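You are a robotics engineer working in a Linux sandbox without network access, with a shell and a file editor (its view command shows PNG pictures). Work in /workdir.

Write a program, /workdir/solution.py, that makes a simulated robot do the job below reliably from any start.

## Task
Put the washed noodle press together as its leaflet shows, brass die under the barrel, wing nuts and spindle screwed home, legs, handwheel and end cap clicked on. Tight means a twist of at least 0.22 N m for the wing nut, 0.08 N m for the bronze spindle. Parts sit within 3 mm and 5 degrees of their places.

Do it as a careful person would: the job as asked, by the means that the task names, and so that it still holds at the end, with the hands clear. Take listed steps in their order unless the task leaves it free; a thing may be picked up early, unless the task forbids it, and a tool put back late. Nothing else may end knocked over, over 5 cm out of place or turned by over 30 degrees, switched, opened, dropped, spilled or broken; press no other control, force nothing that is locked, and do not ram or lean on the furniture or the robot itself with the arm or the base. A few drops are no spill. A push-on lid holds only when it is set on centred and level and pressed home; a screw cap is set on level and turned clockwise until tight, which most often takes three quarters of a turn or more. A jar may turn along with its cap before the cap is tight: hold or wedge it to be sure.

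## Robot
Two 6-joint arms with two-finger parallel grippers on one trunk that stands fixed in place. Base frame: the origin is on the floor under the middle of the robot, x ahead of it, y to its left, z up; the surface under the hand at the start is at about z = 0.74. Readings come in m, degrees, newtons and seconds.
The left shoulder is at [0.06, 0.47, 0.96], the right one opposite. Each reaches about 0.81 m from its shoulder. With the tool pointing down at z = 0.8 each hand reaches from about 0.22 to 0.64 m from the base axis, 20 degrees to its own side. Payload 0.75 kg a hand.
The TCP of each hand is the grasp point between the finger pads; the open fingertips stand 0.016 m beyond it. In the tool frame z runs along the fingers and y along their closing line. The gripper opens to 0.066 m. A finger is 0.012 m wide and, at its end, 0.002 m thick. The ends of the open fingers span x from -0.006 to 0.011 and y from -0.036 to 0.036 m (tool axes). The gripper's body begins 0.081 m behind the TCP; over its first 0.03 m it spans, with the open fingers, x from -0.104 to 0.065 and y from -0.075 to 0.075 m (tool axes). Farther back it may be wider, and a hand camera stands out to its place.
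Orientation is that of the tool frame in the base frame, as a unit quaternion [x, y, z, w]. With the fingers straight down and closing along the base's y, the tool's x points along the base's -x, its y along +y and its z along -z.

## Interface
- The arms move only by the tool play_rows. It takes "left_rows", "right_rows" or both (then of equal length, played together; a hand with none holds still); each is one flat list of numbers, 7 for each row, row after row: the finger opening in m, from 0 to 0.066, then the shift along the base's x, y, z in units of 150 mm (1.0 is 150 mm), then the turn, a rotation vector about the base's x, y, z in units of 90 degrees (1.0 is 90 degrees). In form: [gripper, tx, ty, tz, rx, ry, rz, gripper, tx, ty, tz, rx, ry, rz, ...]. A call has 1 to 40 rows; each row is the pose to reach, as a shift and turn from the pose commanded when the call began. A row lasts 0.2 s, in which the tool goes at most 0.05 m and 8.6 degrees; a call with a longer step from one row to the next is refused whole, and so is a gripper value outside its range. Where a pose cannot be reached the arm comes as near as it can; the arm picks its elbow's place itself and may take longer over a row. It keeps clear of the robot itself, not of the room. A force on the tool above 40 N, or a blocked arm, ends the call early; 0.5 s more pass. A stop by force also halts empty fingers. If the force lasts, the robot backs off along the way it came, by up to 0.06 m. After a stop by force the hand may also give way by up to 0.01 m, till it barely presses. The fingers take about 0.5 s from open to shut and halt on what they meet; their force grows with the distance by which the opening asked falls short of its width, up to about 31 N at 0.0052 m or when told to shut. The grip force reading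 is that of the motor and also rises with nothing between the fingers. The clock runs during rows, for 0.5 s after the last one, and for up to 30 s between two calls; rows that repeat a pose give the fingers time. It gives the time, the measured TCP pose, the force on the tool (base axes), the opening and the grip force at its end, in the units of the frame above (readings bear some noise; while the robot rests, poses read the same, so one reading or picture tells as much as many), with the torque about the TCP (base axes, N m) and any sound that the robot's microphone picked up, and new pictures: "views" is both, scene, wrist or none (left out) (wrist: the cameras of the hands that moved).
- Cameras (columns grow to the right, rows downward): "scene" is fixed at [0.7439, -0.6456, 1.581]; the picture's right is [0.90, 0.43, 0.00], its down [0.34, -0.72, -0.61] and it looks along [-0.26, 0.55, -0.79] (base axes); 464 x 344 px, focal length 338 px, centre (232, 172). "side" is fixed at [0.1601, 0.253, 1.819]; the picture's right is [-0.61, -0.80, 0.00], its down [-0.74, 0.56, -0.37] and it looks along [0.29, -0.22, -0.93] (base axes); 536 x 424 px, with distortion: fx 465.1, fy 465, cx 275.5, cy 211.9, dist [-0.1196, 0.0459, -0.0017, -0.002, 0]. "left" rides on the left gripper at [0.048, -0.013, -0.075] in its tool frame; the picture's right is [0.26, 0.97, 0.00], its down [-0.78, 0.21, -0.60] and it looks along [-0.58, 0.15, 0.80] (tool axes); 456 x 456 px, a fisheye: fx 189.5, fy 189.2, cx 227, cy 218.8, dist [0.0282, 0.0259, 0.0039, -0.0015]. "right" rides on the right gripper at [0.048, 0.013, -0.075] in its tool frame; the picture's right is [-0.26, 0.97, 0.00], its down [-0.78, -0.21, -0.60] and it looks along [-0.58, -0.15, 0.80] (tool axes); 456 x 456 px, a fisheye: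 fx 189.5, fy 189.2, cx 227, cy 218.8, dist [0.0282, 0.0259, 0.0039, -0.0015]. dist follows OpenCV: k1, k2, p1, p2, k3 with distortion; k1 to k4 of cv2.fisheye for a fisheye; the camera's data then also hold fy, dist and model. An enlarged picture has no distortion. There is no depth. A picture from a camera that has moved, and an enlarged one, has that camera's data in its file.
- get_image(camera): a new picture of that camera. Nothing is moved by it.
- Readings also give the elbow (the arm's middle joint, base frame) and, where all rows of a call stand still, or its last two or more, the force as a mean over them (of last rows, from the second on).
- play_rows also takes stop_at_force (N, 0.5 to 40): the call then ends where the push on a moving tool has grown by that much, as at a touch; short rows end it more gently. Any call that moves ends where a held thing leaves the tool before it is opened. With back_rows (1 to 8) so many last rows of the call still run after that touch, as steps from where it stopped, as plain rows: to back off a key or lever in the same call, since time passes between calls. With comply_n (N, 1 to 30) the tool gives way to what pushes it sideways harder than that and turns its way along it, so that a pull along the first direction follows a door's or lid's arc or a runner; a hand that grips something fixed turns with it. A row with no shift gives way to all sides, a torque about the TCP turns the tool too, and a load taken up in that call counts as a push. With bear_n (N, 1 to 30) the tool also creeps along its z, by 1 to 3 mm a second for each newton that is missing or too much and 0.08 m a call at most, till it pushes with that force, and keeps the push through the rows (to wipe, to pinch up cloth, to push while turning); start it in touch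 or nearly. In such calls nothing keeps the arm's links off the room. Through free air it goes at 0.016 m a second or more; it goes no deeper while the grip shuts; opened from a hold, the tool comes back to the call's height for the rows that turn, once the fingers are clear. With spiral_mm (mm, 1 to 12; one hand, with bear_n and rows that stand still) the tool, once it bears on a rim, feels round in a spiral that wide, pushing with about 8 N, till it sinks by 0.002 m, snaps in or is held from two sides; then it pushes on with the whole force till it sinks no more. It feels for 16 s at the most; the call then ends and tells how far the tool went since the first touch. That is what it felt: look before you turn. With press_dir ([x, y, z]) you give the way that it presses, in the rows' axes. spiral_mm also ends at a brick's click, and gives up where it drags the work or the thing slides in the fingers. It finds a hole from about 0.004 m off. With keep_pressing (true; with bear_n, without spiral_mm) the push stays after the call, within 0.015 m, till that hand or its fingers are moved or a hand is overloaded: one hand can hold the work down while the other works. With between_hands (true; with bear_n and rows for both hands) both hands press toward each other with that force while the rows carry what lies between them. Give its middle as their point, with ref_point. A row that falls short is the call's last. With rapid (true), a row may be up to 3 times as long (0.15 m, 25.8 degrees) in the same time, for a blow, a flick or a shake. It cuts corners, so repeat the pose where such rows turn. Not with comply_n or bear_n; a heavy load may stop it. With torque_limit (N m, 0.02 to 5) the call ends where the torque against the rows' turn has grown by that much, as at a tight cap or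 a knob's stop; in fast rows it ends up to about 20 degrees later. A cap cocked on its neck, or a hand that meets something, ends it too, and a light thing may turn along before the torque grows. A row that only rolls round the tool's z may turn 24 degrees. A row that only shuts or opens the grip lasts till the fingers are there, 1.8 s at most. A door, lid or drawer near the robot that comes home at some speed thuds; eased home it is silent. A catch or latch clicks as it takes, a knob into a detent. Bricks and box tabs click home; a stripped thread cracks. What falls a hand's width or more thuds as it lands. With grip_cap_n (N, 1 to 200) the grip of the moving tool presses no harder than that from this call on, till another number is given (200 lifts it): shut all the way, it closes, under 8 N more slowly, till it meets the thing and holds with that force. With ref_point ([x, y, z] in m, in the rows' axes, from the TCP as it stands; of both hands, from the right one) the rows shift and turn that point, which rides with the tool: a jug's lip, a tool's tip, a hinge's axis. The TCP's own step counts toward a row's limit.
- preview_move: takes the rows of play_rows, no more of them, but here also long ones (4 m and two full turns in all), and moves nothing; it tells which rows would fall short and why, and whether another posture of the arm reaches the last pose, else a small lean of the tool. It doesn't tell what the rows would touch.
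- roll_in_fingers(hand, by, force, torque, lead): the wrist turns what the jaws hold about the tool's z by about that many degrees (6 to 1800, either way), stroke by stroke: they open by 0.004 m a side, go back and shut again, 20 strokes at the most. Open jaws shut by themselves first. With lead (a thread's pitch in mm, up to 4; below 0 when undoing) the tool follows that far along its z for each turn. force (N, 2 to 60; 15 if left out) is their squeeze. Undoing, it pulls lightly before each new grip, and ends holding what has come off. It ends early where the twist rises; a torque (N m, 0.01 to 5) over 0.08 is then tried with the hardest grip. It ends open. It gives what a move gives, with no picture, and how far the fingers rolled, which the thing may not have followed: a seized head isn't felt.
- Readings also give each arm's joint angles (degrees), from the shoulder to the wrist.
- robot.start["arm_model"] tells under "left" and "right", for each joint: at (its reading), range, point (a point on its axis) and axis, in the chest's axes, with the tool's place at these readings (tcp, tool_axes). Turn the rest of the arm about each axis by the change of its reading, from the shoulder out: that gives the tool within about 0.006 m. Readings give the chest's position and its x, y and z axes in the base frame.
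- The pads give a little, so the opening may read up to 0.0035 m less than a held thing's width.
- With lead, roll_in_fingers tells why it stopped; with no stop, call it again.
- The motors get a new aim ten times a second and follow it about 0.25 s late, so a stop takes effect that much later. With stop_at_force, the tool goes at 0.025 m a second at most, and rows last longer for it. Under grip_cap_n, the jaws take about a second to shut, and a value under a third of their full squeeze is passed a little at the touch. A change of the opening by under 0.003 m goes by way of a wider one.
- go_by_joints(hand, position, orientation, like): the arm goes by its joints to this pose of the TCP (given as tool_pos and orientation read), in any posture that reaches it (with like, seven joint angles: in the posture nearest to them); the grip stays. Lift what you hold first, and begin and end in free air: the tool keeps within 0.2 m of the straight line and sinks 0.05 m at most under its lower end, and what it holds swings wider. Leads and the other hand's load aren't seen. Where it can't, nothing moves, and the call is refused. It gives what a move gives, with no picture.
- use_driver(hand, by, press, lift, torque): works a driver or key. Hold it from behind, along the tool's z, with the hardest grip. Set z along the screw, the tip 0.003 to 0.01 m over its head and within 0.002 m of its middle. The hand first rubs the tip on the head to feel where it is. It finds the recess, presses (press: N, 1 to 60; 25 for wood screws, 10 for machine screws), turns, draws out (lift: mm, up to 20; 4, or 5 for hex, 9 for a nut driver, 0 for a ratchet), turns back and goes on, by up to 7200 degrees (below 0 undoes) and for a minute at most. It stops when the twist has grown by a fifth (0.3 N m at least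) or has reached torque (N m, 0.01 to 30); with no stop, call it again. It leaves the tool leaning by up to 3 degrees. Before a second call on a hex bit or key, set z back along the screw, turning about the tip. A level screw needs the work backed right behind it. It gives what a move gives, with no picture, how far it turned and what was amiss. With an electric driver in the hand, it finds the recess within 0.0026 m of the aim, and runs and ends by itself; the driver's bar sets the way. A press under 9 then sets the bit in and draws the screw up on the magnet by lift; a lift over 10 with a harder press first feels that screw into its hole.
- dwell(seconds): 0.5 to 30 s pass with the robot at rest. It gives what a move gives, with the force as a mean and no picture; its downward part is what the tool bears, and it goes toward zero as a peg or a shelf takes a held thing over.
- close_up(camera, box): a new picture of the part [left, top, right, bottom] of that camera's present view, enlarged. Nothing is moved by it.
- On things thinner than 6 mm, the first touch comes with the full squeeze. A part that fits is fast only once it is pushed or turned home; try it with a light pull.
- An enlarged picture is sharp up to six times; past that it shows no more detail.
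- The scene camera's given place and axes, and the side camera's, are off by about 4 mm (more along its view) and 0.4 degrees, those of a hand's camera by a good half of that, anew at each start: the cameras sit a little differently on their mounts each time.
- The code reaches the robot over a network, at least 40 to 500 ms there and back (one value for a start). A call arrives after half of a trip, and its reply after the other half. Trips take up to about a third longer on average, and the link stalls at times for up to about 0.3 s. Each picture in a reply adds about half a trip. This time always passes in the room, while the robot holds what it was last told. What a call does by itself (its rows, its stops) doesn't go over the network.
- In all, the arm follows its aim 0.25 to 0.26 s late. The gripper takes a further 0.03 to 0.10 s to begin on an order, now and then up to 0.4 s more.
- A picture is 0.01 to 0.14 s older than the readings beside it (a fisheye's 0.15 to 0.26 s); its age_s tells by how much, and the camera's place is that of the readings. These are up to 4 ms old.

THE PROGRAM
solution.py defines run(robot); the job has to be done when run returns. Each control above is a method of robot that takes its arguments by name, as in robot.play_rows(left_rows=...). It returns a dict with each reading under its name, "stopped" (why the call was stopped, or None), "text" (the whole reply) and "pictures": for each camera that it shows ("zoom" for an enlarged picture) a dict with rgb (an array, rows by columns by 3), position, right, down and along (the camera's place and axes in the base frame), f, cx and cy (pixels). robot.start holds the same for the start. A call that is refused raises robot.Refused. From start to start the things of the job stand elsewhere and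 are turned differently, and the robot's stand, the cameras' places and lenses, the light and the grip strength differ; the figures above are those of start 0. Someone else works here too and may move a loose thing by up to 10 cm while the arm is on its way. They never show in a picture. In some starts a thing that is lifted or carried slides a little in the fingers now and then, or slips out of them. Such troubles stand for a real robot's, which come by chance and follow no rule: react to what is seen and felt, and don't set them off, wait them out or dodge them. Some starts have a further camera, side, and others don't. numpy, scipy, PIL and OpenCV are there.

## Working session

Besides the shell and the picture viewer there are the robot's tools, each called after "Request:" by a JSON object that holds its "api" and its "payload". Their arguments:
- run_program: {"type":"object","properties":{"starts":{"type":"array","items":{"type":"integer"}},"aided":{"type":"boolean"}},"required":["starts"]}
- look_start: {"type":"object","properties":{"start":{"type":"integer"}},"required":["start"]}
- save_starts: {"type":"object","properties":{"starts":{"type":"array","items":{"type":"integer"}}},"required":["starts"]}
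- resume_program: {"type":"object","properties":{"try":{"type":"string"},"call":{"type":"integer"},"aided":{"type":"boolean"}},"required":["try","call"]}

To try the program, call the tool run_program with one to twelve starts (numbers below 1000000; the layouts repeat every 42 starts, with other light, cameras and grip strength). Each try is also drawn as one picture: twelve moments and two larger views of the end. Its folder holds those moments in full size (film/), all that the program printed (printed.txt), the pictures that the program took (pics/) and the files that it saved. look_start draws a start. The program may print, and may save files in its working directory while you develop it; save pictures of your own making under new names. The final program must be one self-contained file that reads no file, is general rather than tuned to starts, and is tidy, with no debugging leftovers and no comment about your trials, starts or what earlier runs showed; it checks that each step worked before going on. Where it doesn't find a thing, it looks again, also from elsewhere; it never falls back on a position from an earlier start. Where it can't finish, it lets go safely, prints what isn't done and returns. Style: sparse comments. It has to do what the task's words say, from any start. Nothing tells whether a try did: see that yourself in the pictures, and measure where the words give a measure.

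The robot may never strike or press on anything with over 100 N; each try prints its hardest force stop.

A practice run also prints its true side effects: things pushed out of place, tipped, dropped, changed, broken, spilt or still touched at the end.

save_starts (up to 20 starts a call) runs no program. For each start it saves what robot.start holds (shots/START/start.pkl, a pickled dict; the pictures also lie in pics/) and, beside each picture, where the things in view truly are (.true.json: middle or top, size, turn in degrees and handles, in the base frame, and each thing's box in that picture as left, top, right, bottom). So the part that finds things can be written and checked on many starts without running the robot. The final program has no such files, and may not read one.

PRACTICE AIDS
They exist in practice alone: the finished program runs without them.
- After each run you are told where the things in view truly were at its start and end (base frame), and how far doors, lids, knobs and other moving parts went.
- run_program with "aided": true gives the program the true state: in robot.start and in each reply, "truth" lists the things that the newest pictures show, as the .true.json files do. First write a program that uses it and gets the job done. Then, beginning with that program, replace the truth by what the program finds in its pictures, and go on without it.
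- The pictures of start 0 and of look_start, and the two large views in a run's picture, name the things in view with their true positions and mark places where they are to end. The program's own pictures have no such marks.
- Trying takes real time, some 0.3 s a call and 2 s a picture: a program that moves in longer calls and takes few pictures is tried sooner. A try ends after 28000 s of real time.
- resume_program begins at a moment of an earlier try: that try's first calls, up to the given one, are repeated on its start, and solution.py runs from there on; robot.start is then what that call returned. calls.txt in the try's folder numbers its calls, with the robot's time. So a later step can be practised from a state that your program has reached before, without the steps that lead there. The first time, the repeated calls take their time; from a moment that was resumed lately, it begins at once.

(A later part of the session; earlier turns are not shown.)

```bash
cd /workdir && cat src/a_geom.py src/e_search.py
```

```text
"""Assembles the noodle press.

Every part has a small geometric model. Its edges are fitted to the pictures to find the part, to learn where the
soft arms truly are, and to line up what a hand holds with its place. The base stands near the end of the arms'
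reach, so grasps are planned with a leaning tool and checked for room.
"""
import contextlib
import copy
import functools
import heapq
import itertools
import re

import cv2
import numpy as np
from scipy.spatial.transform import Rotation

cv2.setNumThreads(1)

MM = 0.001
DEG = np.pi / 180
BENCH = 0.74
PIXEL_MIDDLE = 0.5
HANDS = ("left", "right")
UP = np.array([0.0, 0.0, 1.0])


# ---------------------------------------------------------------- frames

def norm(v):
    return float(np.linalg.norm(v))


def unit(v):
    return np.asarray(v, float) / (np.linalg.norm(v, axis=-1, keepdims=True) + 1e-12)


def wrap(a, period=2 * np.pi):
    return (a + period / 2) % period - period / 2


def rot(v):
    return cv2.Rodrigues(np.asarray(v, float))[0]


def rotvec(R):
    return Rotation.from_matrix(R).as_rotvec()


def frame(t=(0, 0, 0), R=None):
    T = np.eye(4)
    T[:3, 3] = t
    if R is not None:
        T[:3, :3] = R
    return T


def flat(x, y, z, yaw=0.0):
    return frame((x, y, z), rot([0, 0, yaw]))


def inv(T):
    return frame(-T[:3, :3].T @ T[:3, 3], T[:3, :3].T)


def apply(T, P):
    return np.asarray(P) @ T[:3, :3].T + T[:3, 3]


def shifted(T, d):
    return frame(T[:3, 3] + d, T[:3, :3])


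def nudged(T, x, pivot=None):
    """T shifted by x[:3] and turned by x[3:] about pivot, all in the outer frame."""
    pivot = T[:3, 3] if pivot is None else pivot
    R = rot(x[3:])
    return frame(pivot + R @ (T[:3, 3] - pivot) + x[:3], R @ T[:3, :3])


def gap(A, B):
    """The shift and turn that take A to B."""
    return np.r_[B[:3, 3] - A[:3, 3], rotvec(B[:3, :3] @ A[:3, :3].T)]


def yaw_of(T):
    return float(np.arctan2(T[1, 0], T[0, 0]))


def lean_of(T):
    return float(np.arccos(np.clip(T[2, 2], -1, 1)))


ON_SIDE = frame(R=-np.eye(3)[::-1])


def lying(T):
    return lean_of(T) > 45 * DEG


def level(T, z):
    """The nearest pose at height z that stands upright or lies on its side."""
    if lying(T):
        return flat(*T[:2, 3], z, np.arctan2(-T[1, 2], -T[0, 2])) @ ON_SIDE
    return flat(*T[:2, 3], z, yaw_of(T))


def spin(T, angle):
    return T @ flat(0, 0, 0, angle)


def skews(P):
    S = np.zeros(P.shape[:-1] + (3, 3))
    S[..., 0, 1], S[..., 0, 2], S[..., 1, 2] = -P[..., 2], P[..., 1], -P[..., 0]
    return S - np.swapaxes(S, -1, -2)


# ---------------------------------------------------------------- shapes

class Shape:
    """A part made of upright rounds and slabs (given in mm): its edges, outlines and solid volume."""

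    def __init__(self):
        self.points, self.tangents = np.zeros((0, 3)), np.zeros((0, 3))
        self.flanks, self.rods = np.zeros((0, 5)), np.zeros((0, 11))
        self.solids = []
        self.low, self.high = np.full(3, 1.0), np.full(3, -1.0)

    def _add(self, P, T):
        self.points = np.vstack([self.points, P * MM])
        self.tangents = np.vstack([self.tangents, T])

    def _solid(self, at, z0, z1, half, boxy, holes):
        at, half = np.array(at) * MM, np.array(half) * MM
        self.solids.append((at, z0 * MM, z1 * MM, half, boxy, np.array(holes, float).reshape(-1, 3) * MM))
        self.low = np.minimum(self.low, [*(at - half), z0 * MM])
        self.high = np.maximum(self.high, [*(at + half), z1 * MM])

    def arc(self, z, r, at=(0, 0), start=0.0, sweep=2 * np.pi, count=None):
        count = count or max(4, int(sweep / np.pi * (8 + 0.9 * r)))
        a = start + sweep * (np.arange(count) + 0.5) / count
        c, s = np.cos(a), np.sin(a)
        self._add(np.c_[at[0] + r * c, at[1] + r * s, 0 * a + z], np.c_[-s, c, 0 * a])
        return self

    def line(self, a, b, count=None):
        a, b = np.array(a, float), np.array(b, float)
        count = count or max(3, int(norm(b - a) / 5))
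        self._add(a + np.outer((np.arange(count) + 0.5) / count, b - a), np.tile(unit(b - a), (count, 1)))
        return self

    def round(self, z0, z1, r0, r1=None, bore=0.0, at=(0, 0), rims="bt", bores="bt", flank=True):
        r1 = r0 if r1 is None else r1
        for key, z, r in (("b", z0, r0), ("t", z1, r1)):
            if key in rims:
                self.arc(z, r, at)
            if bore and key in bores:
                self.arc(z, bore, at)
        if flank:
            count = 1 + int(np.sqrt(z1 - z0) * 2)
            u = (np.arange(count) + 0.5) / count
            rows = np.c_[0 * u + at[0], 0 * u + at[1], z0 + u * (z1 - z0), r0 + u * (r1 - r0)] * MM
            self.flanks = np.vstack([self.flanks, np.c_[rows, 0 * u + (r1 - r0) / (z1 - z0)]])
        self._solid(at, z0, z1, [min(r0, r1)] * 2, False, [(*at, bore)] if bore else [])
        return self

    def slab(self, z0, z1, hx, hy, corner=0.0, holes=(), at=(0, 0), rims="bt", spacing=5):
        corners = [(at[0] + sx * (hx - corner), at[1] + sy * (hy - corner)) for sx, sy in ((1, 1), (-1, 1), (-1, -1), (1, -1))]
        for key, z in (("b", z0), ("t", z1)):
            if key not in rims:
                continue
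            for k, (x, y) in enumerate(corners):
                (u, v), out = corners[k - 1], corner * np.array([np.cos(k * np.pi / 2), np.sin(k * np.pi / 2), 0])
                self.line(out + (u, v, z), out + (x, y, z), max(3, int(np.hypot(x - u, y - v) / spacing)))
                if corner > 3:
                    self.arc(z, corner, (x, y), k * np.pi / 2, np.pi / 2, int(2 + 2.5 * corner / spacing))
            for x, y, r in holes:
                self.arc(z, r, (x, y))
        if corner > 10:
            for xy in corners:
                self.round(z0, z1, corner, at=xy, rims="")
                self.solids[-1] = self.solids[-1][:-1] + (np.array(holes) * MM,)
            self._solid(at, z0, z1, (hx, hy - corner), True, holes)
            hx -= corner
        self._solid(at, z0, z1, (hx, hy), True, holes)
        return self

    def paddle(self, x0, x1, z0, z1, hy, r):
        """An upright plate along x with rounded edges."""
        corners = np.array([(x0 + r, 0, z0 + r), (x1 - r, 0, z0 + r), (x1 - r, 0, z1 - r), (x0 + r, 0, z1 - r)])
        for a, b in zip(corners, np.roll(corners, -1, 0)):
            along = unit(b - a)
            rows = [[*(a + u * (b - a)) * MM, *along, along[2], 0, -along[0], r * MM, (hy - r) * MM] for u in np.linspace(0, 1, 10)]
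            self.rods = np.vstack([self.rods, rows])
        return self.slab(z0 + 0.3 * r, z1 - 0.3 * r, (x1 - x0) / 2 - 0.3 * r, hy - 0.3 * r, at=((x0 + x1) / 2, 0), rims="")

    @property
    def middle(self):
        return (self.low + self.high) / 2

    @property
    def radius(self):
        return norm(self.high - self.low) / 2

    def hull(self):
        """Points spread over the surface."""
        P = np.vstack([self.edges(eye)[0] for eye in ([1, 0, 0], [0, 1, 0])])
        return P[np.unique(np.rint(P / 0.007), axis=0, return_index=True)[1]]

    def edges(self, eye):
        """Points and tangents of all edges and outlines for a viewer at eye."""
        x, y, z, r, slope = self.flanks.T
        dx, dy = eye[0] - x, eye[1] - y
        half = np.arccos(np.clip((r + slope * (eye[2] - z)) / (np.hypot(dx, dy) + 1e-9), -1, 1))
        P, T = [self.points], [self.tangents]
        centre, along, out, rounding, spacing = np.split(self.rods, [3, 6, 9, 10], 1)
        across = unit(np.cross(along, eye - centre))
        for side in (-1, 1):
            outer = side * (across * out).sum(1) > -0.15
            P.append((centre + side * (rounding * across + spacing * np.sign(across) * [0, 1, 0]))[outer])
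            T.append(along[outer])
            a = np.arctan2(dy, dx) + side * half
            P.append(np.c_[x + r * np.cos(a), y + r * np.sin(a), z])
            T.append(unit(np.c_[slope * np.cos(a), slope * np.sin(a), 0 * a + 1]))
        return np.vstack(P), np.vstack(T)

    def hides(self, P, eye, grow):
        """Which points the shape, grown by that much, hides from eye."""
        hidden = np.zeros(len(P), bool)
        D = eye - P
        D = np.where(np.abs(D) < 1e-9, 1e-9, D)
        flat_sq = D[:, 0] ** 2 + D[:, 1] ** 2

        def through_circle(x, y, r):
            ox, oy = P[:, 0] - x, P[:, 1] - y
            b = (ox * D[:, 0] + oy * D[:, 1]) / flat_sq
            disc = b * b - (ox * ox + oy * oy - r * r) / flat_sq
            root = np.where(disc > 0, np.sqrt(np.abs(disc)), -9.0)
            return -b - root, -b + root

        def through_band(axis, lo, hi):
            a, b = (lo - P[:, axis]) / D[:, axis], (hi - P[:, axis]) / D[:, axis]
            return np.minimum(a, b), np.maximum(a, b)

        for at, z0, z1, half, boxy, holes in self.solids:
            spans = [through_band(2, z0 - grow, z1 + grow)]
            if boxy:
                spans += [through_band(k, at[k] - half[k] - grow, at[k] + half[k] + grow) for k in (0, 1)]
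            else:
                spans.append(through_circle(*at, half[0] + grow))
            enter = np.maximum(np.max([s[0] for s in spans], 0), 0)
            leave = np.minimum(np.min([s[1] for s in spans], 0), 1)
            hit = leave > enter
            if hit.any():
                for x, y, r in holes:
                    a, b = through_circle(x, y, r - grow)
                    hit &= ~((a <= enter) & (b >= leave))
                hidden |= hit
        return hidden

    def distance(self, P):
        """Distance of points from the solid volume, below zero inside."""
        best = np.full(len(P), 1.0)
        for at, z0, z1, half, boxy, holes in self.solids:
            d = P[:, :2] - at
            if boxy:
                d = np.abs(d) - half
                side = np.hypot(*np.maximum(d, 0).T) + np.minimum(d.max(1), 0)
            else:
                side = np.hypot(*d.T) - half[0]
            for x, y, r in holes:
                side = np.maximum(side, r - np.hypot(P[:, 0] - x, P[:, 1] - y))
            tall = np.maximum(z0 - P[:, 2], P[:, 2] - z1)
            outside = np.hypot(np.maximum(side, 0), np.maximum(tall, 0))
            best = np.minimum(best, outside + np.minimum(np.maximum(side, tall), 0))
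        return best


# ---------------------------------------------------------------- finding the parts

# Brightness, red against green and blue against green, as logarithms relative to the bench:
# the dull and the glossy look of each paint, and the spread about them.
PAINTS = {
    "white": ((0.15, 0.22, -0.14), (0.6, 0.25, -0.15), (0.3, 0.12, 0.11)),
    "grey": ((-0.1, 0.17, -0.1), (0.45, 0.24, -0.14), (0.35, 0.1, 0.09)),
    "black": ((-1.3, 0.18, -0.06), (-0.5, 0.2, -0.08), (0.4, 0.14, 0.11)),
    "brass": ((-0.4, 0.38, -0.95), (0.1, 0.28, -0.55), (0.45, 0.17, 0.22)),
    "bronze": ((-0.9, 0.5, -0.55), (0.1, 0.45, -0.65), (0.5, 0.22, 0.3)),
    "orange": ((-0.25, 0.65, -0.6), (0.05, 0.45, -0.47), (0.4, 0.18, 0.16)),
    "green": ((-0.55, -0.22, -0.31), (-0.1, 0.02, -0.16), (0.35, 0.12, 0.08)),
    "blue": ((-0.3, -0.36, 0.36), (0.05, -0.06, 0.14), (0.3, 0.15, 0.09)),
    "red": ((-0.8, 1.5, -0.27), (0.0, 0.58, -0.11), (0.5, 0.25, 0.16)),
    "mirror": ((-0.6, -0.07, 0.05), (-0.1, 0.15, -0.07), (0.4, 0.15, 0.11)),
    "bench": ((-0.6, -0.06, 0.05), (0.2, 0.09, -0.05), (0.2, 0.1, 0.075)),
    "steel": ((-1.0, 0.15, -0.05), (0.4, 0.2, -0.11), (0.4, 0.12, 0.1)),
}


class Kind:
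    """A sort of part: its shape, paint, how many there are, after what turn it looks the same, and its weight."""

    def __init__(self, name, shape, paint, count=1, period=0.0, rests=0.0, weight=0.3):
        self.name, self.shape, self.paint, self.count, self.weight = name, SHAPES[shape], paint, count, weight
        self.period, self.rests = period * DEG, BENCH + rests
        low, high = self.shape.low, self.shape.high
        P = np.random.default_rng(0).uniform(low - [0.012, 0.012, 0], high + [0.012, 0.012, 0], (9000, 3))
        d = self.shape.distance(P)
        self.inner, self.outer = P[d < max(d.min() / 2, -2 * MM)][:40], P[(d > 4 * MM) & (d < 10 * MM)][:160]
        self.size = float(max(high[:2]))
        self.large = self.size > 0.06
        self.faintest = 0.3 if paint == "steel" else 0.42
        self.slender, self.stance = high[2] > 4 * self.size, np.eye(4)

    @property
    def fallen(self):
        """A slender kind as it is searched for when it lies on its side."""
        kind = copy.copy(self)
        kind.stance, kind.period, kind.large = shifted(ON_SIDE, [self.shape.middle[2], 0, self.size]), 2 * np.pi, True
        return kind


KINDS = {k.name: k for k in (
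    Kind("base", "base", "green", period=360), Kind("table", "table", "grey", period=180, weight=7.4),
    Kind("yoke", "yoke", "green", period=180, weight=2.1), Kind("handwheel", "wheel", "red"), Kind("dish", "dish", "white"),
    Kind("seal", "seal", "orange", rests=0.01), Kind("lid", "lid", "blue"), Kind("barrel", "barrel", "mirror", weight=2.4),
    Kind("piston", "piston", "white"), Kind("brass die", "die", "brass", weight=2), Kind("black die", "die", "black"),
    Kind("white die", "die", "white"), Kind("spindle", "spindle", "bronze", weight=1.2), Kind("holder", "holder", "white", period=90),
    Kind("leg", "leg", "mirror", 4, weight=1.7), Kind("end cap", "cap", "black"), Kind("wing nut", "nut", "steel", 2, period=180))}

WORK_AREA = np.array([[0.27, -0.53], [0.79, 0.55]])


def grid(xs, ys, z):
    return np.stack(np.broadcast_arrays(xs[:, None], ys[None], z), -1)


def bench_colour(view):
    P = grid(np.arange(*WORK_AREA[:, 0], 0.006), np.arange(*WORK_AREA[:, 1], 0.006), BENCH).reshape(-1, 3)
    P = P[view.inside(view.project(P))]
    c = view.colours(P) if len(P) else np.zeros((0, 3))
    c = c[(c[:, 2] > 1.12 * c[:, 0] + 4) & (c[:, 2] > 0.9 * c[:, 1])]
    return np.median(c, 0).astype(np.float32) if len(c) > 20 else None


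def tones_of(rgb, bench):
    f = np.log((rgb.astype(np.float32) + 12) / (bench + 12))
    return np.stack([f.mean(-1), f[..., 0] - f[..., 1], f[..., 2] - f[..., 1]], -1)


def paint_match(tones, paint):
    dull, glossy, spread = np.array(PAINTS[paint], np.float32)
    d, run = (tones - dull) / spread, (glossy - dull) / spread
    d -= np.clip(d @ run / (run @ run), 0, 1)[..., None] * run
    return np.exp(-0.5 * np.minimum(np.einsum("...i,...i", d, d), 6) ** 2)


class Sheet:
    """What one camera sees, laid flat on the bench at a pixel to the millimetre."""

    CORNER, SIZE, WAYS = np.array([0.16, -0.58]), (720, 1240), 8

    def __init__(self, views):
        self.eye = views[0].eye.copy()
        self.weight = np.zeros(self.SIZE, np.float32)
        self.tones = np.zeros(self.SIZE + (3,), np.float16)
        self.lines = np.zeros((self.WAYS,) + self.SIZE, np.int8)
        self.painted = None
        for view in views:
            self.add(view)
        self.bands = np.array([cv2.blur(cv2.dilate(line.astype(np.int16), np.ones((7, 7))), (5, 5)) for line in self.lines], np.int8)

    @classmethod
    def places(cls):
        return grid(*(cls.CORNER[k] + np.arange(cls.SIZE[k]) * MM for k in (0, 1)), 0.0)

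    def add(self, view):
        P = grid(*(self.CORNER[k] + (np.arange(0, self.SIZE[k], 4) + 1.5) * MM for k in (0, 1)), BENCH)
        uv = view.project(P)
        seen, bench = view.inside(uv), bench_colour(view)
        seen[seen] = ~view.hidden(P[seen], [])
        if seen.sum() < 50 or bench is None:
            return
        du, dv = np.gradient(uv, axis=(0, 1))
        sharp = np.sqrt(np.abs(du[..., 0] * dv[..., 1] - du[..., 1] * dv[..., 0])) / 4
        rows, cols = np.nonzero(seen)
        part = np.s_[rows.min():rows.max() + 1, cols.min():cols.max() + 1]
        area = tuple(slice(s.start * 4, s.stop * 4) for s in part)

        def fine(a):
            return cv2.resize(a[part].astype(np.float32), None, fx=4, fy=4)

        weight = fine(np.minimum(sharp, 1 + sharp / 20)) * (fine(seen) > 0.99)
        rgb = cv2.remap(view.rgb, fine(uv), None, cv2.INTER_LINEAR, borderMode=cv2.BORDER_REPLICATE)
        tones = tones_of(rgb, bench)
        image = cv2.GaussianBlur(tones * np.float32([1, 0.6, 0.6]), (0, 0), 0.7)
        gx, gy = (cv2.Sobel(image, cv2.CV_32F, k, 1 - k, ksize=3, scale=1 / 8) for k in (0, 1))
        xx, xy, yy = ((a * b).sum(-1) for a, b in ((gx, gx), (gx, gy), (gy, gy)))
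        total = xx + yy + 1e-9
        level = total / (total + (0.04 * np.clip(weight, 0.4, 1)) ** 2)
        better = weight > self.weight[area]
        for k in range(self.WAYS):
            c, s = np.cos(k * np.pi / self.WAYS), np.sin(k * np.pi / self.WAYS)
            line = (level * ((c * c * yy - 2 * c * s * xy + s * s * xx) / total) ** 4).astype(np.float32)
            line = cv2.dilate(line, np.ones((2, 2))) - cv2.GaussianBlur(line, (0, 0), 5)
            self.lines[k][area][better] = (line[better] * 120).astype(np.int8)
        self.tones[area][better], self.weight[area][better] = tones[better], weight[better]

    def cast(self, P):
        """Where points fall on the sheet, and how far that moves when they do."""
        gain = (self.eye[2] - BENCH) / np.maximum(self.eye[2] - P[..., 2:], 0.01)
        return (self.eye[:2] + (P[..., :2] - self.eye[:2]) * gain - self.CORNER) / MM, gain / MM

    def cover(self, shape, T):
        """Takes what a known thing hides out of the search."""
        a = np.arange(24) * np.pi / 12
        for at, z0, z1, half, boxy, _ in shape.solids:
            ring = np.c_[np.cos(a), np.sin(a)]
            ring = at + (np.sign(ring + 1e-6) if boxy else ring) * (half + 2.5 * MM)
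            P = apply(T, np.vstack([np.c_[ring, 0 * a + z] for z in (z0, z1 + 2 * MM)]))
            cv2.fillConvexPoly(self.weight, cv2.convexHull(np.clip(self.cast(P)[0][:, ::-1], -4e3, 4e3).astype(np.int32)), 0)

    def paint(self, paint):
        if self.painted is None or self.painted[0] != paint:
            half = paint_match(self.tones[::2, ::2].astype(np.float32), paint)
            self.painted = paint, cv2.resize(half, None, fx=2, fy=2)
        return self.painted[1]

    def cells(self, P, moves):
        at, gain = self.cast(P)
        at = (at.astype(np.float32) + 0.5 + gain.astype(np.float32) * moves[:, None].astype(np.float32)).astype(np.int32)
        return np.clip(at[..., 0], 0, self.SIZE[0] - 1) * self.SIZE[1] + np.clip(at[..., 1], 0, self.SIZE[1] - 1)

    def mean(self, values, cells, offset=0):
        w = self.weight.ravel()[cells]
        known = w > 0
        return (values.ravel()[cells + offset] * known).sum(1) / np.maximum(known.sum(1), 0.6 * cells.shape[1] + 1e-6), w.mean(1)

    def score(self, kind, T, moves, rough=False):
        """How well the part at T, moved by each of moves, agrees with the sheet; and how well that is seen."""
        T = T @ kind.stance
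        shape, paint, eye = kind.shape, self.paint(kind.paint), apply(inv(T), self.eye)
        inner, weight = self.mean(paint, self.cells(apply(T, kind.inner), moves))
        beside = ~shape.hides(kind.outer + 0.3 * unit(kind.outer - eye), eye, 3 * MM)
        outer = self.mean(paint, self.cells(apply(T, kind.outer[beside][:30]), moves))[0] if beside.any() else 0
        P, D = thinned(*shape.edges(eye), 150)
        keep = ~shape.hides(P, eye, -0.12 * MM)
        P, D = thinned(apply(T, P[keep]), D[keep] @ T[:3, :3].T, 90 if kind.large else 60)
        run = self.cast(P + D * MM)[0] - self.cast(P)[0]
        way = np.rint(np.arctan2(run[:, 1], run[:, 0]) * self.WAYS / np.pi).astype(int) % self.WAYS
        edges = self.mean(self.bands if rough else self.lines, self.cells(P, moves), way * self.weight.size)[0] / 120
        return edges + 0.5 * inner - (0.35 * outer if kind.paint != "mirror" else 0), weight


def weighed(scores, weights):
    """The cameras' common verdict; glare in one of them does not outvote a clear view."""
    scores, weights = np.array(scores), np.array(weights) ** 2
    mean = (scores * weights).sum(0) / np.maximum(weights.sum(0), 0.1)
    return np.maximum(mean, (scores * (weights > 0.2)).max(0) - 0.1)


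def scan(sheets, kind, area):
    """The places in the area where the part might stand, best first."""
    large = kind.large
    step = 5 * MM if large else 2 * MM
    xs, ys = (np.arange(*area[:, k], step) for k in (0, 1))
    places = grid(xs, ys, 0.0)[..., :2]
    turns = np.arange(0, min(kind.period, np.pi), (6 if large else 30) * DEG) if kind.period else [0.0]
    core = apply(kind.stance, kind.inner[:10]) * [0.3 if large else 1, 0.3 if large else 1, 1]
    scores, weights = np.zeros((2, len(sheets), len(turns), len(xs), len(ys)), np.float32)
    for n, sheet in enumerate(sheets):
        span = int(max((0.35 if large else 0.22) * (sheet.eye[2] - BENCH), 0.05) / step)
        for i, j in itertools.product(range(0, len(xs), span), range(0, len(ys), span)):
            tile = places[i:i + span, j:j + span]
            centre = tile.mean((0, 1))
            moves = (tile - centre).reshape(-1, 2)
            cells = sheet.cells(apply(flat(*centre, kind.rests), core), moves)
            match, weight = sheet.mean(sheet.paint(kind.paint), cells)
            weights[n, :, i:i + span, j:j + span] = weight.reshape(tile.shape[:2])
            rows, cols = np.nonzero(match.reshape(tile.shape[:2]) > 0.25)
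            for k, turn in enumerate(turns if len(rows) else []):
                moves = tile[rows, cols] - centre
                scores[n, k, i + rows, j + cols] = sheet.score(kind, flat(*centre, kind.rests, turn), moves, large)[0]
        for k in range(0 if large else len(turns)):
            scores[n, k] = cv2.dilate(scores[n, k], np.ones((3, 3)))
    total = weighed(scores, weights)
    best, found = cv2.GaussianBlur(total.max(0), (3, 3), 0.6), []
    for _ in range(kind.count + (2 if large else 3)):
        i, j = np.unravel_index(best.argmax(), best.shape)
        if best[i, j] > 0.12:
            found.append(flat(*places[i, j], kind.rests, turns[total[:, i, j].argmax()]))
        best[np.linalg.norm(places - places[i, j], axis=-1) < max(0.012, 0.3 * kind.size)] = 0
    return found


def sharpen(sheets, kind, T):
    """The best pose near T, and its score."""
    large = kind.large
    steps = np.arange(-8, 8.1, 1.33) if large else np.arange(-5, 5.1)
    moves = grid(steps * MM, steps * MM, 0.0)[..., :2].reshape(-1, 2)
    turns = np.arange(-6, 6.1, 1.5) if large else np.arange(-24, 25, 8) if kind.period else np.zeros(1)
    scores, weights, poses = [], [], []
    for sheet in sheets:
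        tries = [sheet.score(kind, spin(T, turn * DEG), moves) for turn in turns]
        k, n = np.unravel_index(np.argmax([score for score, _ in tries]), (len(turns), len(moves)))
        scores.append(tries[k][0][n])
        weights.append(tries[k][1][n])
        poses.append([*moves[n], turns[k] * DEG])
    x, y, turn = np.average(poses, 0, np.array(weights) ** 2 * np.maximum(scores, 0.01) ** 4 + 1e-12)
    return float(weighed(scores, weights)), spin(shifted(T, [x, y, 0]), turn)


def search(sheets, kind, area=WORK_AREA):
    """Scores and poses of the likeliest places of the part, best first."""
    starts = scan(sheets, kind, area)
    if kind.period > np.pi:
        starts = [spin(T, k * np.pi) for T in starts[:3] for k in range(2)]
    found = (sharpen(sheets, kind, T) for T in starts)
    return sorted(((score, T @ kind.stance) for score, T in found), key=lambda f: -f[0])
```

```bash
cd /workdir && cat src/f_plan.py
```

```text
# ---------------------------------------------------------------- room to move

FAR = 0.03
LEAST_ROOM, LEAST_MARGIN = 3 * MM, 3 * MM
CLUTTER_HEIGHT = 0.05


class Thing:
    """A thing with its pose: in the room, or in the hand while it is held."""

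    def __init__(self, kind, pose, shape=None):
        self.kind, self.pose, self.shape = kind, pose, shape or kind.shape
        self.name, self.faintest = (kind.name, kind.faintest) if kind else ("", 0.0)
        self.fitted, self.quality, self.refuted = False, 0.0, []

    @property
    def body(self):
        return self.shape, self.pose


class Scene:
    """The known things, and a map of where anything else stands."""

    def __init__(self):
        self.things, self.daring = [], 0.0
        self.apart = np.full(Sheet.SIZE, 1.0, np.float32)
        self.height = np.full(Sheet.SIZE, CLUTTER_HEIGHT, np.float32)
        self.bare = np.zeros(Sheet.SIZE, np.float32)

    def named(self, name):
        return [t for t in self.things if t.name == name]

    @contextlib.contextmanager
    def changed(self, added=(), gone=()):
        before = self.things
        self.things = [t for t in before if t not in gone and t not in added] + list(added)
        try:
            yield
        finally:
            self.things = before

    def covers(self, but=None):
        return [(t.shape, t.pose, -0.12 * MM) for t in self.things if t is not but]

    @staticmethod
    def footprint(thing):
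        P = Sheet.places() + UP * (thing.pose[2, 3] + 4 * MM)
        near = np.linalg.norm(P - thing.pose[:3, 3], axis=-1) < 2 * thing.shape.radius + FAR
        near[near] = thing.shape.distance(apply(inv(thing.pose), P[near])) < 0.016
        return near

    def add_found(self, thing):
        """Adds a thing that may have been taken for clutter."""
        self.things.append(thing)
        self.apart = cv2.distanceTransform(((self.apart > 0) | self.footprint(thing)).astype(np.uint8), cv2.DIST_L2, 3) * MM

    def map_clutter(self, sheets):
        seen = np.any([s.weight > 0 for s in sheets], 0)
        bench = np.any([(s.weight > 0) & (paint_match(s.tones.astype(np.float32), "bench") > 0.4) for s in sheets], 0)
        x, y, _ = np.moveaxis(Sheet.places(), -1, 0)
        own = np.any([self.footprint(thing) for thing in self.things], 0)
        odd = cv2.morphologyEx((seen & ~bench & ~own).astype(np.uint8), cv2.MORPH_OPEN, np.ones((5, 5)))
        known = cv2.morphologyEx((seen | own).astype(np.uint8), cv2.MORPH_CLOSE, np.ones((41, 41)))
        self.bare = cv2.distanceTransform(known * (1 - odd), cv2.DIST_L2, 3) * MM
        odd = cv2.morphologyEx(odd * (x > WORK_AREA[0, 0] + 0.01), cv2.MORPH_CLOSE, np.ones((13, 13)))
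        depth = cv2.distanceTransform(odd, cv2.DIST_L2, 3) * MM
        odd[(y < -0.3) & (x < 0.66) & (depth < 0.025)] = 0
        self.apart = cv2.distanceTransform(1 - odd, cv2.DIST_L2, 3) * MM
        self.height = np.clip(1.8 * depth * ((x > 0.62) & (np.abs(y) < 0.33)), CLUTTER_HEIGHT, 0.25)

    def lookup(self, table, P):
        at = np.clip(((P[..., :2] - Sheet.CORNER) / MM).astype(int), 0, np.array(Sheet.SIZE) - 1)
        return table[at[..., 0], at[..., 1]]

    def distances(self, P, target=None, bonus=0.0):
        """How far points lie from everything, up to FAR; from the middle of the target, bonus is added."""
        z = P[:, 2] - BENCH
        d = np.minimum(z, FAR)
        d = np.minimum(d, np.maximum(P[:, 0] - 0.19, z - 0.11))
        low = np.nonzero((z < CLUTTER_HEIGHT + FAR) | (P[:, 0] > 0.62))[0]
        above = z[low] - self.lookup(self.height, P[low])
        d[low] = np.minimum(d[low], np.hypot(self.lookup(self.apart, P[low]), np.maximum(above, 0)))
        x, y = P[:, 0].copy(), P[:, 1].copy()
        for thing in self.things:
            centre, span = apply(thing.pose, thing.shape.middle), np.abs(thing.pose[:3, :3]) @ (thing.shape.high - thing.shape.middle) + FAR
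            near = np.nonzero((z < centre[2] + span[2] - BENCH) & (np.abs(x - centre[0]) < span[0]) & (np.abs(y - centre[1]) < span[1]))[0]
            if len(near):
                local = apply(inv(thing.pose), P[near])
                spared = bonus[near % len(bonus)] * (np.hypot(*local[:, :2].T) < 0.043) if thing is target else 0
                d[near] = np.minimum(d[near], thing.shape.distance(local) + spared)
        return d

    def room(self, arm, poses, width, load=None, target=None, close=True):
        """The least room round the hand, forearm and load (shape, pose in the hand) at each tool pose."""
        poses = np.asarray(poses).reshape(-1, 4, 4)
        if len(poses) > 100:
            return np.concatenate([self.room(arm, part, width, load, target, close) for part in np.array_split(poses, len(poses) // 50)])
        P, allowed, pads = hand_skin(arm.hand, width)
        if load:
            P = np.vstack([P, apply(load[1], load[0].hull)])
        P = np.concatenate([P @ np.swapaxes(poses[:, :3, :3], 1, 2) + poses[:, None, :3, 3], arm.forearm(poses)], 1)
        allowed, bonus = (np.pad(a * close, (0, P.shape[1] - len(a))) for a in (allowed, pads * 7 * MM))
        d = self.distances(P.reshape(-1, 3), target, bonus).reshape(P.shape[:2])
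        return np.where(d > -0.7 * MM, d + allowed + self.daring, d).min(1, initial=FAR)


def route(scene, arm, goal):
    """Joint angles, one set to a row, that take the arm clear of everything to the true pose goal."""
    start, width, load = arm.true_of(arm.read), max(arm.opening, arm.width), arm.held and arm.held.body
    poses = [start, goal]
    for end in (start, goal):
        inward = unit((arm.shoulder - end[:3, 3]) * [1, 1, 0])
        backward = unit(-end[:3, 2] * [1, 1, 0] + 0.05 * inward)
        moves = [UP * up + inward * back for up, back in ((0.04, 0), (0.1, 0), (0.07, 0.05), (0.16, 0.04), (0.1, 0.13), (0.22, 0.13))]
        moves += [-0.05 * end[:3, 2], -0.11 * end[:3, 2], 0.06 * backward + 0.015 * UP, 0.11 * backward + 0.04 * UP]
        poses += [shifted(end, d) for d in moves]
        poses += [frame(arm.shoulder - inward * out + UP * up, tool_turn(np.arctan2(-inward[1], -inward[0]), 25 * DEG))
                  for out, up in ((0.4, 0.05), (0.42, 0.16))]
    poses = np.array(poses)
    poses = poses[(arm.margin(poses) > 0) | (np.arange(len(poses)) < 2)]
    nodes = arm.true_joints(poses)
    nodes[0], nodes[1] = arm.angles, arm.joints(arm.read_of(goal))
    ends = scene.room(arm, poses[:2], width, load, close=False)
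    offsets = [gap(arm.rough_pose(nodes[k]), poses[k]) for k in (0, 1)]
    scale = np.array([0.55, 0.55, 0.4, 0.2, 0.22, 0.17])

    def length(a, b):
        return norm((nodes[a] - nodes[b]) * scale)

    def leg(a, b):
        count = int(length(a, b) / 0.012) + 2
        qs = nodes[a] + np.linspace(0, 1, count)[:, None] * (nodes[b] - nodes[a])
        away = np.linalg.norm((qs[:, None] - nodes[:2]) * scale, axis=-1)
        tools = arm.rough_pose(qs)
        tools[:, :3, 3] += np.exp(-away / 0.08) @ np.array(offsets)[:, :3]
        room = scene.room(arm, tools, width, load, close=False)
        needed = np.minimum(0.026, (np.minimum(ends, 0.012) - 2.5 * MM + 0.16 * np.maximum(away - 0.04, 0)).min(1))
        too_heavy = nodes[b, 1] < nodes[a, 1] - 0.2 * DEG and arm.overload(qs, arm.held).max() > OVERTAXED
        return qs, room, float((room - needed).min()) - too_heavy

    for slack in (0, 4 * MM, 9 * MM):
        queue, done = [(length(0, 1), 0.0, [0], [])], set()
        while queue:
            _, cost, path, legs = heapq.heappop(queue)
            if path[-1] in done:
                continue
            if len(path) > 1:
                qs, room, spare = leg(*path[-2:])
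                if spare < -slack:
                    continue
                legs = legs + [(qs, room)]
            if path[-1] == 1:
                return paced(legs, scale)
            done.add(path[-1])
            for n in set(range(len(nodes))) - done:
                total = cost + length(path[-1], n) + 0.02
                heapq.heappush(queue, (total + length(n, 1), total, path + [n], legs))
    raise Stuck(f"the {arm.hand} arm has no clear way")


def paced(legs, scale):
    """Rows along the legs: slow where room is short, at corners and at both ends."""
    rows = []
    for qs, room in legs:
        total = norm((qs[-1] - qs[0]) * scale) + 1e-6
        room = cv2.erode(room.astype(np.float32), np.ones((5, 1))).ravel()
        gone = 0.0
        while gone < total:
            pace = np.interp(np.interp(gone / total, np.linspace(0, 1, len(room)), room), [0.008, FAR], [0.007, 0.034])
            gone = min(total, gone + min(pace, 0.008 + 0.7 * gone, 0.003 + 0.45 * (total - gone)))
            rows.append(qs[0] + (qs[-1] - qs[0]) * gone / total)
    return rows


# ---------------------------------------------------------------- grasps

class Grasp:
    """The tool's pose in a part's frame, the part's width there, and the squeeze."""

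    def __init__(self, pose, width, force, cost, play=22):
        self.pose, self.width, self.force, self.cost = pose, width * MM, force, cost
        self.opening = min(OPEN, self.width + play * MM)
        self.release = min(OPEN, self.width + 10 * MM)


# Height of the lowest fingertip corner, depth of the part's axis on the pads, width (all mm) and squeeze (N).
PINCHES = {"leg": (32, 2, 22, 200), "table": (9.5, 10, 50.3, 200), "seal": (0, 11, 58.7, 9), "barrel": (40, 3, 58.3, 200),
           "piston": (60, 8, 18, 200), "lid": (7.5, 9, 58.3, 200), "yoke": (2, 8, 36, 200), "wing nut": (1.5, 10, 18, 200),
           "spindle": (33, 8, 29.7, 200), "handwheel": (10.7, 10, 27.9, 200), "end cap": (2, 9, 22, 200),
           "brass die": (10.5, 10, 44, 200), "black die": (8.5, 10, 44, 200), "white die": (8.5, 10, 44, 200)}


# Height of the face that the fingertips bear on, to click a part home or to pull it over the bench, and their opening (mm).
TOPS = {"leg": (60.1, 14), "handwheel": (17.2, 16), "end cap": (19.7, 4), "lid": (16.1, 30),
        "brass die": (18, 16), "black die": (18, 16), "white die": (18, 16)}


def pinch(tip, depth, tilt, azimuth=0.0, x=0.0):
    R = tool_turn(azimuth, tilt)
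    z = tip + (16 - depth) * np.cos(tilt) + 4.5 * abs(np.sin(tilt))
    return frame((np.array([x, 0, z]) - R @ [2.5, 0, depth]) * MM, R)


@functools.cache
def grasps_for(name):
    grasps = []
    for degrees in range(-20, 66, 5):
        tilt, cost = degrees * DEG, ((degrees - 22) / 25) ** 2
        if name == "dish":
            for side in (-1, 1):
                wall = frame((0, side * 35.5 * MM, 13 * MM), about(0, -side * 19 * DEG))
                grasps.append(Grasp(wall @ pinch(0, 9, tilt), 3, 200, cost, 17))
            continue
        tip, depth, width, force = PINCHES[name]
        if name == "table":
            past_posts = (80, 90, 100) if degrees > 30 else (20, 30, 40, 50, 130, 140, 150, 160) if degrees < 20 else ()
            grasps += [Grasp(pinch(tip, depth, tilt, a * DEG), width, force, cost) for a in past_posts]
        elif name == "yoke":
            for x, higher in itertools.product((0, -12, -24, -34, -46, -58), (0, 3, 6) if degrees > 45 else (0,)):
                grasps.append(Grasp(pinch(tip + higher, depth, tilt, 0, x), width, force, cost + (x / 12) ** 2 + higher, 30))
        else:
            grasps.append(Grasp(pinch(tip, depth, tilt), width, force, cost))
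            if name == "barrel":
                grasps.append(Grasp(pinch(52, 8, tilt), width, force, cost + 0.5))
            if name == "wing nut":
                grasps += [Grasp(pinch(tip, depth, tilt, a * DEG), width, force, cost + 1) for a in (-22, 22)]
                grasps.append(Grasp(pinch(4, 9, tilt, np.pi / 2), 37.6, 15, cost + 10, 18))
    if KINDS[name].slender:
        for degrees, side in itertools.product(range(30, 101, 10), (1, -1)):
            grasps.append(Grasp(pinch(tip, 10, side * degrees * DEG), width, force, 25 + ((degrees - 45) / 25) ** 2 - side))
    return grasps


@functools.cache
def holds_for(name):
    """Ways to pull a flat part over the bench: where along it the hand is, how far it may turn the part, and the grasps."""
    if name == "table":
        ways = itertools.product((45, 75), range(0, 51, 10), range(0, 360, 20))
        by_post = [Grasp(pinch(tip, 4, tilt * DEG, a * DEG, POST_X), 12.9, 200, 5 + tip / 50) for tip, tilt, a in ways]
        return [(0.0, 6 * DEG, grasps_for(name)), (POST_X * MM, 0.0, by_post)]
    if name == "yoke":
        ways = itertools.product((-20, 0, 20), range(30, 56, 5), range(30, 151, 15))
        on_top = [Grasp(pinch(19, 16, tilt * DEG, a * DEG, x), 16 / abs(np.cos(a * DEG)) if abs(a - 90) > 20 else 44, 0,
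                        (x / 10) ** 2 + tilt / 30 + ((a - 90) / 25) ** 2, 0) for x, tilt, a in ways]
        return [(0.0, 5 * DEG, on_top)]
    if name not in TOPS or KINDS[name].size < 0.02:
        return []
    (top, opening), ways = TOPS[name], itertools.product((0, -7), range(20, 56, 5), range(0, 180, 15))
    return [(0.0, 0.0, [Grasp(flat(0, 0, 0, a * DEG) @ pinch(top + 3, 16, tilt * DEG, 0, x), opening, 0, tilt / 30 - x / 4, 0) for x, tilt, a in ways])]


def turns_of(period, skews=(0.0,)):
    """The turns of a part that a grasp may go by, with their costs."""
    turns = np.arange(0, 2 * np.pi - 1e-6, period or 10 * DEG)
    return (turns[:, None] + skews).ravel(), np.tile((np.array(skews) / (9 * DEG)) ** 2, len(turns))


def rate(scene, arm, grasps, place, turns, target=None, rise=0.0, lifted=None):
    """For each grasp the least cost of working at the part's pose place, and the part's pose turned to suit."""
    turned = place @ np.array([flat(0, 0, 0, a) for a in turns[0]])
    tools = turned[None] @ np.array([g.pose for g in grasps])[:, None]
    raised = tools.copy()
    raised[..., 2, 3] += rise
    margin = np.minimum(arm.margin(tools), arm.margin(raised)) + scene.daring
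    q = arm.true_joints(tools)
    costs = (np.maximum(0.045 - margin, 0) / 0.02) ** 2 + (q[..., 3] / 1.1) ** 2 + (q[..., 5] / 2.0) ** 2 + 0.03 / np.maximum(margin, 1e-4) + turns[1]
    overload = arm.overload(q, lifted)
    costs += (np.maximum(overload + 0.7, 0) / 0.2) ** 2
    costs[(margin < LEAST_MARGIN) | (overload > 0)] = np.inf
    widths = np.array([g.opening if target else g.release for g in grasps])
    for width in set(widths):
        test = np.isfinite(costs) & (widths == width)[:, None]
        if test.any():
            room = np.minimum(scene.room(arm, tools[test], width, target=target), scene.room(arm, (tools[test] + raised[test]) / 2, width, target=target))
            costs[test] += np.where(room < LEAST_ROOM, np.inf, (np.maximum(0.016 - room, 0) / 0.005) ** 2 + 0.01 / np.maximum(room - 2 * MM, 1e-4))
    return costs.min(1), turned[costs.argmin(1)]


def rate_takes(scene, arms, thing):
    """Each arm's rates for taking a thing. A yoke may be gripped askew, as it then swings flat to the pads."""
    period, skews = (np.pi, [0.0, -15 * DEG, 15 * DEG]) if lying(thing.pose) else (thing.kind.period, [0.0])
    with scene.changed([thing]):
        for side in (-1, 1) if thing.name == "yoke" and thing.pose[2, 3] < BENCH + 0.01 else ():
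            skews += itertools.takewhile(lambda a: fits(scene, thing, spin(thing.pose, a), 5 * MM), side * DEG * np.array([10, 20, 30]))
        return [rate(scene, arm, grasps_for(thing.name), thing.pose, turns_of(period, skews), thing, 0.03, thing) for arm in arms]


def rate_puts(scene, arms, seat):
    return [rate(scene, arm, grasps_for(seat.name), seat.pose, turns_of(seat.period), None, seat.rise) for arm in arms]


def standoff(scene, arm, aim, width, target):
    """The shift from a grasp to a pose in free air along a straight way, and the least room on that way."""
    back, lengths, choices = -aim[:3, 2], np.arange(0.005, 0.16, 0.005), []
    for k, way in enumerate(unit([UP, UP + back, back, back * [1, 1, 0] + 0.4 * UP])):
        poses = np.array([shifted(aim, way * d) for d in lengths])
        tight = np.minimum.accumulate(scene.room(arm, poses, width, target=target))
        loose = scene.room(arm, poses, width, close=False)
        merit = 2 * np.minimum(tight, 0.011) + np.minimum(loose, 0.015) - 0.05 * lengths - 0.0004 * k
        barred = (lengths < 0.03) | (arm.margin(poses) + scene.daring < 0)
        best = (merit - barred).argmax()
        choices.append((merit[best] - barred[best], way * lengths[best], min(tight[best], loose[best]) - barred[best]))
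    return max(choices, key=lambda c: c[0])[1:]


def free_height(scene, arm, heights):
    """The first of these rises of the hand at which it and its load are clear of everything, or the last within reach."""
    poses = np.array([shifted(arm.true_of(arm.read), h * UP) for h in heights])
    poses = poses[:max(1, np.minimum.accumulate(arm.margin(poses) > -2 * MM).sum())]
    clear = scene.room(arm, poses, arm.width, arm.held.body, close=False) > 8 * MM
    return heights[clear.argmax() if clear.any() else len(poses) - 1]


def fits(scene, thing, T, room):
    """Whether the thing would stand free on the bench at T, or at each of an array of poses."""
    foot = thing.shape.hull[thing.shape.hull[:, 2] < 0.02] * [1, 1, 0] + UP * 6 * MM
    P = foot @ np.swapaxes(T[..., :3, :3], -1, -2) + T[..., None, :3, 3]
    lows = [other.shape.distance(apply(inv(other.pose), P.reshape(-1, 3))) for other in scene.things if other is not thing]
    return np.minimum(np.min(lows, 0).reshape(P.shape[:-1]), scene.lookup(scene.bare, P) + 3 * MM).min(-1) > room


def rests_for(scene, thing, on_side=False):
    """Free places on the bench that both arms reach, roomiest first."""
    P = grid(np.arange(0.3, 0.62, 0.01), np.arange(-0.3, 0.4, 0.01), BENCH).reshape(-1, 3)
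    room = scene.lookup(scene.bare, P)
    for other in scene.things:
        for z in (4 * MM, 12 * MM):
            room = np.minimum(room, other.shape.distance(apply(inv(other.pose), P + UP * z)))
    room, large = room - (thing.shape.radius if on_side else min(thing.shape.high[:2])), thing.kind.large
    merit, rests = np.minimum(room, 0.016 if large else 0.06) - 0.15 * np.hypot(P[:, 0] - 0.33, P[:, 1]), []
    merit[room < 0.011] = -np.inf
    while len(rests) < (8 if large or on_side else 10) and np.isfinite(merit.max()):
        place = P[merit.argmax()]
        turned = np.array([flat(*place, a) for a in (np.arange(0, np.pi, 5 * DEG) if thing.kind.period else [0])])
        turned = turned[fits(scene, thing, turned, 0.011)] if large else turned
        turned = list(turned[(len(turned) - 1) % 4 // 2::4])
        if on_side:
            turned += [flat(*place, a * DEG) @ thing.kind.fallen.stance for a in (-45, 45)]
        rests += [turned] * bool(turned)
        merit[np.linalg.norm(P - place, axis=1) < (0.04 if turned else 0.005)] = -np.inf
    return sum(rests, [])


# ---------------------------------------------------------------- plans

HOVER = 9 * MM
DETOUR = 7.0


class Seat:
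    """Where a part goes: its pose, the heights above it (mm) where it meets an opening, and the part that takes it up."""

    def __init__(self, name, pose, entries=(), host=None, click=False, clear=0.0, force=0, any_way_round=False, slack=1.0):
        self.name, self.pose, self.entries, self.host = name, pose, [e * MM for e in entries], host
        self.period = 0.0 if any_way_round else KINDS[name].period
        self.click, self.force, self.slack = click, 11 if click else force, slack
        self.clear = max([clear * MM] + self.entries)
        self.rise = self.clear + HOVER
        self.meant, self.part = None, None


class Plan:
    """One arm takes a thing, turned as source, with a grasp and carries or drags it to goal: its seat or a rest."""

    def __init__(self, cost=np.inf, thing=None, arm=None, grasp=None, source=None, goal=None):
        self.cost, self.thing, self.arm, self.grasp, self.source, self.goal = cost, thing, arm, grasp, source, goal
        self.resting = self.dragging = False
        self.gripped, self.taken, self.tries = 0.0, None, 0


def cheapest(plans):
    return min(plans, key=lambda p: p.cost, default=Plan())


def way_cost(scene, plan, there, turned, width):
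    """The cost of the open hand's way to or from a thing."""
    with scene.changed([there]):
        room = standoff(scene, plan.arm, turned @ plan.grasp.pose, width, there)[1]
    return np.inf if room < 2 * MM else (max(0.007 - room, 0) / 0.002) ** 2


def best_plan(scene, arms, thing, takes, puts):
    """The cheapest carry in which the open hand also has a way to the thing and away from it."""
    grasps, best = grasps_for(thing.name), Plan()
    plans = [Plan(cost + grasp.cost, thing, arm, grasp, source, goal) for arm, (take, sources), (put, goals) in zip(arms, takes, puts)
             for cost, grasp, source, goal in zip(take + put, grasps, sources, goals)]
    for plan in sorted(plans, key=lambda p: p.cost)[:12]:
        if plan.cost < best.cost:
            plan.cost += way_cost(scene, plan, thing, plan.source, plan.grasp.opening)
            plan.cost += way_cost(scene, plan, Thing(thing.kind, plan.goal), plan.goal, plan.grasp.release)
            best = cheapest([best, plan])
    return best


def ease(scene, arms, thing):
    """The cost of lifting a thing and setting it down again."""
    takes = rate_takes(scene, arms, thing)
    with scene.changed(gone=[thing]):
        return best_plan(scene, arms, thing, takes, takes).cost


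def drags_for(scene, arm, thing):
    """Straight pulls over free bench, each with the cheapest hold that has reach and room all the way."""
    for (x, most_turn, holds), source in itertools.product(holds_for(thing.name), (thing.pose, spin(thing.pose, np.pi))):
        with scene.changed([thing]):
            costs = rate(scene, arm, holds, source, turns_of(2 * np.pi), thing)[0] + [hold.cost for hold in holds]
        plans = [Plan(costs[k], thing, arm, holds[k], source) for k in np.argsort(costs)[:8] if np.isfinite(costs[k])]
        for plan in plans:
            plan.cost += way_cost(scene, plan, thing, source, plan.grasp.opening)
        plans = sorted((p for p in plans if np.isfinite(p.cost)), key=lambda p: p.cost)[:4]
        pivot = apply(source, [x, 0, 0])
        back = unit((arm.shoulder - pivot) * [1, 1, 0])
        for swing, turn in itertools.product(np.linspace(-0.7, 0.7, 5), np.unique(np.linspace(-1, 1, 5) * most_turn)):
            left = plans
            for step in range(1, 19 if plans else 0):
                goal = nudged(source, np.r_[rot(UP * swing) @ back * 0.01 * step, UP * turn * step], pivot)
                if not fits(scene, thing, goal, min(step, 4) * 2 * MM):
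                    break
                left = list(itertools.dropwhile(lambda p: not passable(scene, p, goal), left))
                if not left:
                    break
                if step in (4, 7, 10, 14, 18):
                    drag = copy.copy(left[0])
                    drag.goal, drag.dragging, drag.cost = goal, True, drag.cost + 0.1 * step + abs(turn) * step
                    yield drag


def passable(scene, plan, T):
    tool = T @ plan.grasp.pose
    return plan.arm.margin(tool) + scene.daring > 0 and scene.room(plan.arm, tool, plan.grasp.opening)[0] > 4 * MM


def least(*rates):
    """The least sum of these rates that one arm gets with one grasp."""
    return min(sum(costs for costs, _ in own).min() for own in zip(*rates))


def by_rest(scene, arms, thing, takes, puts, plan):
    """A carry to a rest on the way to the seat, if that beats the plan. It counts on further rests if there is no other way."""
    def stop_at(rest, onward):
        first = best_plan(scene, arms, thing, takes, downs(rest))
        first.cost, first.resting = first.cost + DETOUR + onward, True
        return first

    downs = functools.cache(lambda rest: rate_puts(scene, arms, Seat(rest.name, rest.pose)))
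    ups = {rest: rate_takes(scene, arms, rest) for rest in (Thing(thing.kind, T) for T in rests_for(scene, thing, lying(thing.pose)))}
    onward = {}
    for rest in sorted(ups, key=lambda rest: least(ups[rest], puts)):
        if least(takes) + least(ups[rest], puts) + DETOUR + 1 < plan.cost:
            onward[rest] = best_plan(scene, arms, rest, ups[rest], puts).cost
            plan = cheapest([plan, stop_at(rest, onward[rest])])
    if np.isfinite(plan.cost) or not onward:
        return plan
    for _ in range(2):
        later = {rest: min(least(up, downs(last)) + DETOUR + cost for last, cost in onward.items()) for rest, up in ups.items()}
        onward = {rest: min(cost, onward.get(rest, np.inf)) for rest, cost in later.items()}
    return cheapest(stop_at(rest, cost) for rest, cost in onward.items() if np.isfinite(cost))


def by_drag(scene, arms, thing, takes, puts, plan):
    """A pull toward the robot, if that beats the plan. What is hard to lift is pulled nearer even with no carry in view."""
    floor = least(puts)
    for drag in sorted((drag for arm in arms for drag in drags_for(scene, arm, thing)), key=lambda drag: drag.cost):
        drag.cost += DETOUR
        if drag.cost + floor > plan.cost:
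            break
        stand_in, onward = Thing(thing.kind, drag.goal), np.inf
        there = rate_takes(scene, arms, stand_in)
        if least(takes) > 2 * DETOUR:
            onward = floor + min(2 * least(there) + 4 * DETOUR, 100 * (1 + norm(drag.goal[:3, 3] - drag.arm.shoulder)))
        if drag.cost + least(there, puts) < plan.cost:
            onward = min(onward, best_plan(scene, arms, stand_in, there, puts).cost)
        drag.cost += onward
        plan = cheapest([plan, drag])
    return plan


def plan_move(scene, arms, thing, seat):
    """The plan that takes the thing to its seat; or, where that is much better, first to another place on the bench."""
    takes = rate_takes(scene, arms, thing)
    with scene.changed(gone=[thing]):
        puts = rate_puts(scene, arms, seat)
        plan = best_plan(scene, arms, thing, takes, puts)
        floor = min((put + [g.cost for g in grasps_for(thing.name)]).min() for put, _ in puts)
        if plan.cost > least(takes) + floor + DETOUR + 2:
            plan = by_rest(scene, arms, thing, takes, puts, plan)
        if thing.pose[2, 3] < BENCH + 0.01 and plan.cost > floor + (3 if thing.kind.large else 6) * DETOUR:
            plan = by_drag(scene, arms, thing, takes, puts, plan)
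    return plan


def plan_tamp(scene, arms, thing):
    height, opening = TOPS[thing.name]
    holds = [Grasp(pinch(height + 2, 16, tilt * DEG, 0, 4), opening, 0, tilt / 15, 0) for tilt in range(10, 61, 5)]
    return cheapest(Plan(cost + hold.cost, thing, arm, hold, source) for arm in arms
                    for hold, cost, source in zip(holds, *rate(scene, arm, holds, thing.pose, turns_of(0), thing)))


def replan(scene, plan, seat):
    """Suits a carry to how the thing has come to lie in the hand; turns to a rest if the seat is out of reach or refuses."""
    arm, held, grasp = plan.arm, plan.thing, copy.copy(plan.grasp)
    grasp.pose, options = inv(held.pose), []
    places = [] if plan.resting else [(seat, 200.0 * (plan.tries > 1))]
    for place, extra in places + [(Seat(held.name, T), 100.0) for T in rests_for(scene, held)]:
        costs, goals = rate(scene, arm, [grasp], place.pose, turns_of(place.period), None, place.rise)
        options.append((costs[0] + extra, goals[0], place is not seat))
    if plan.source[2, 3] < BENCH + 0.015:
        back = plan.source @ inv(plan.taken) @ held.pose
        options.append((150.0, shifted(back, UP * max(0.0, plan.source[2, 3] - apply(back, held.shape.hull)[:, 2].min())), True))
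    options = [option for option in options if np.isfinite(option[0])]
    if not options:
        raise Stuck(f"there is no place to set the {held.name} down")
    _, plan.goal, plan.resting = min(options, key=lambda option: option[0])
```

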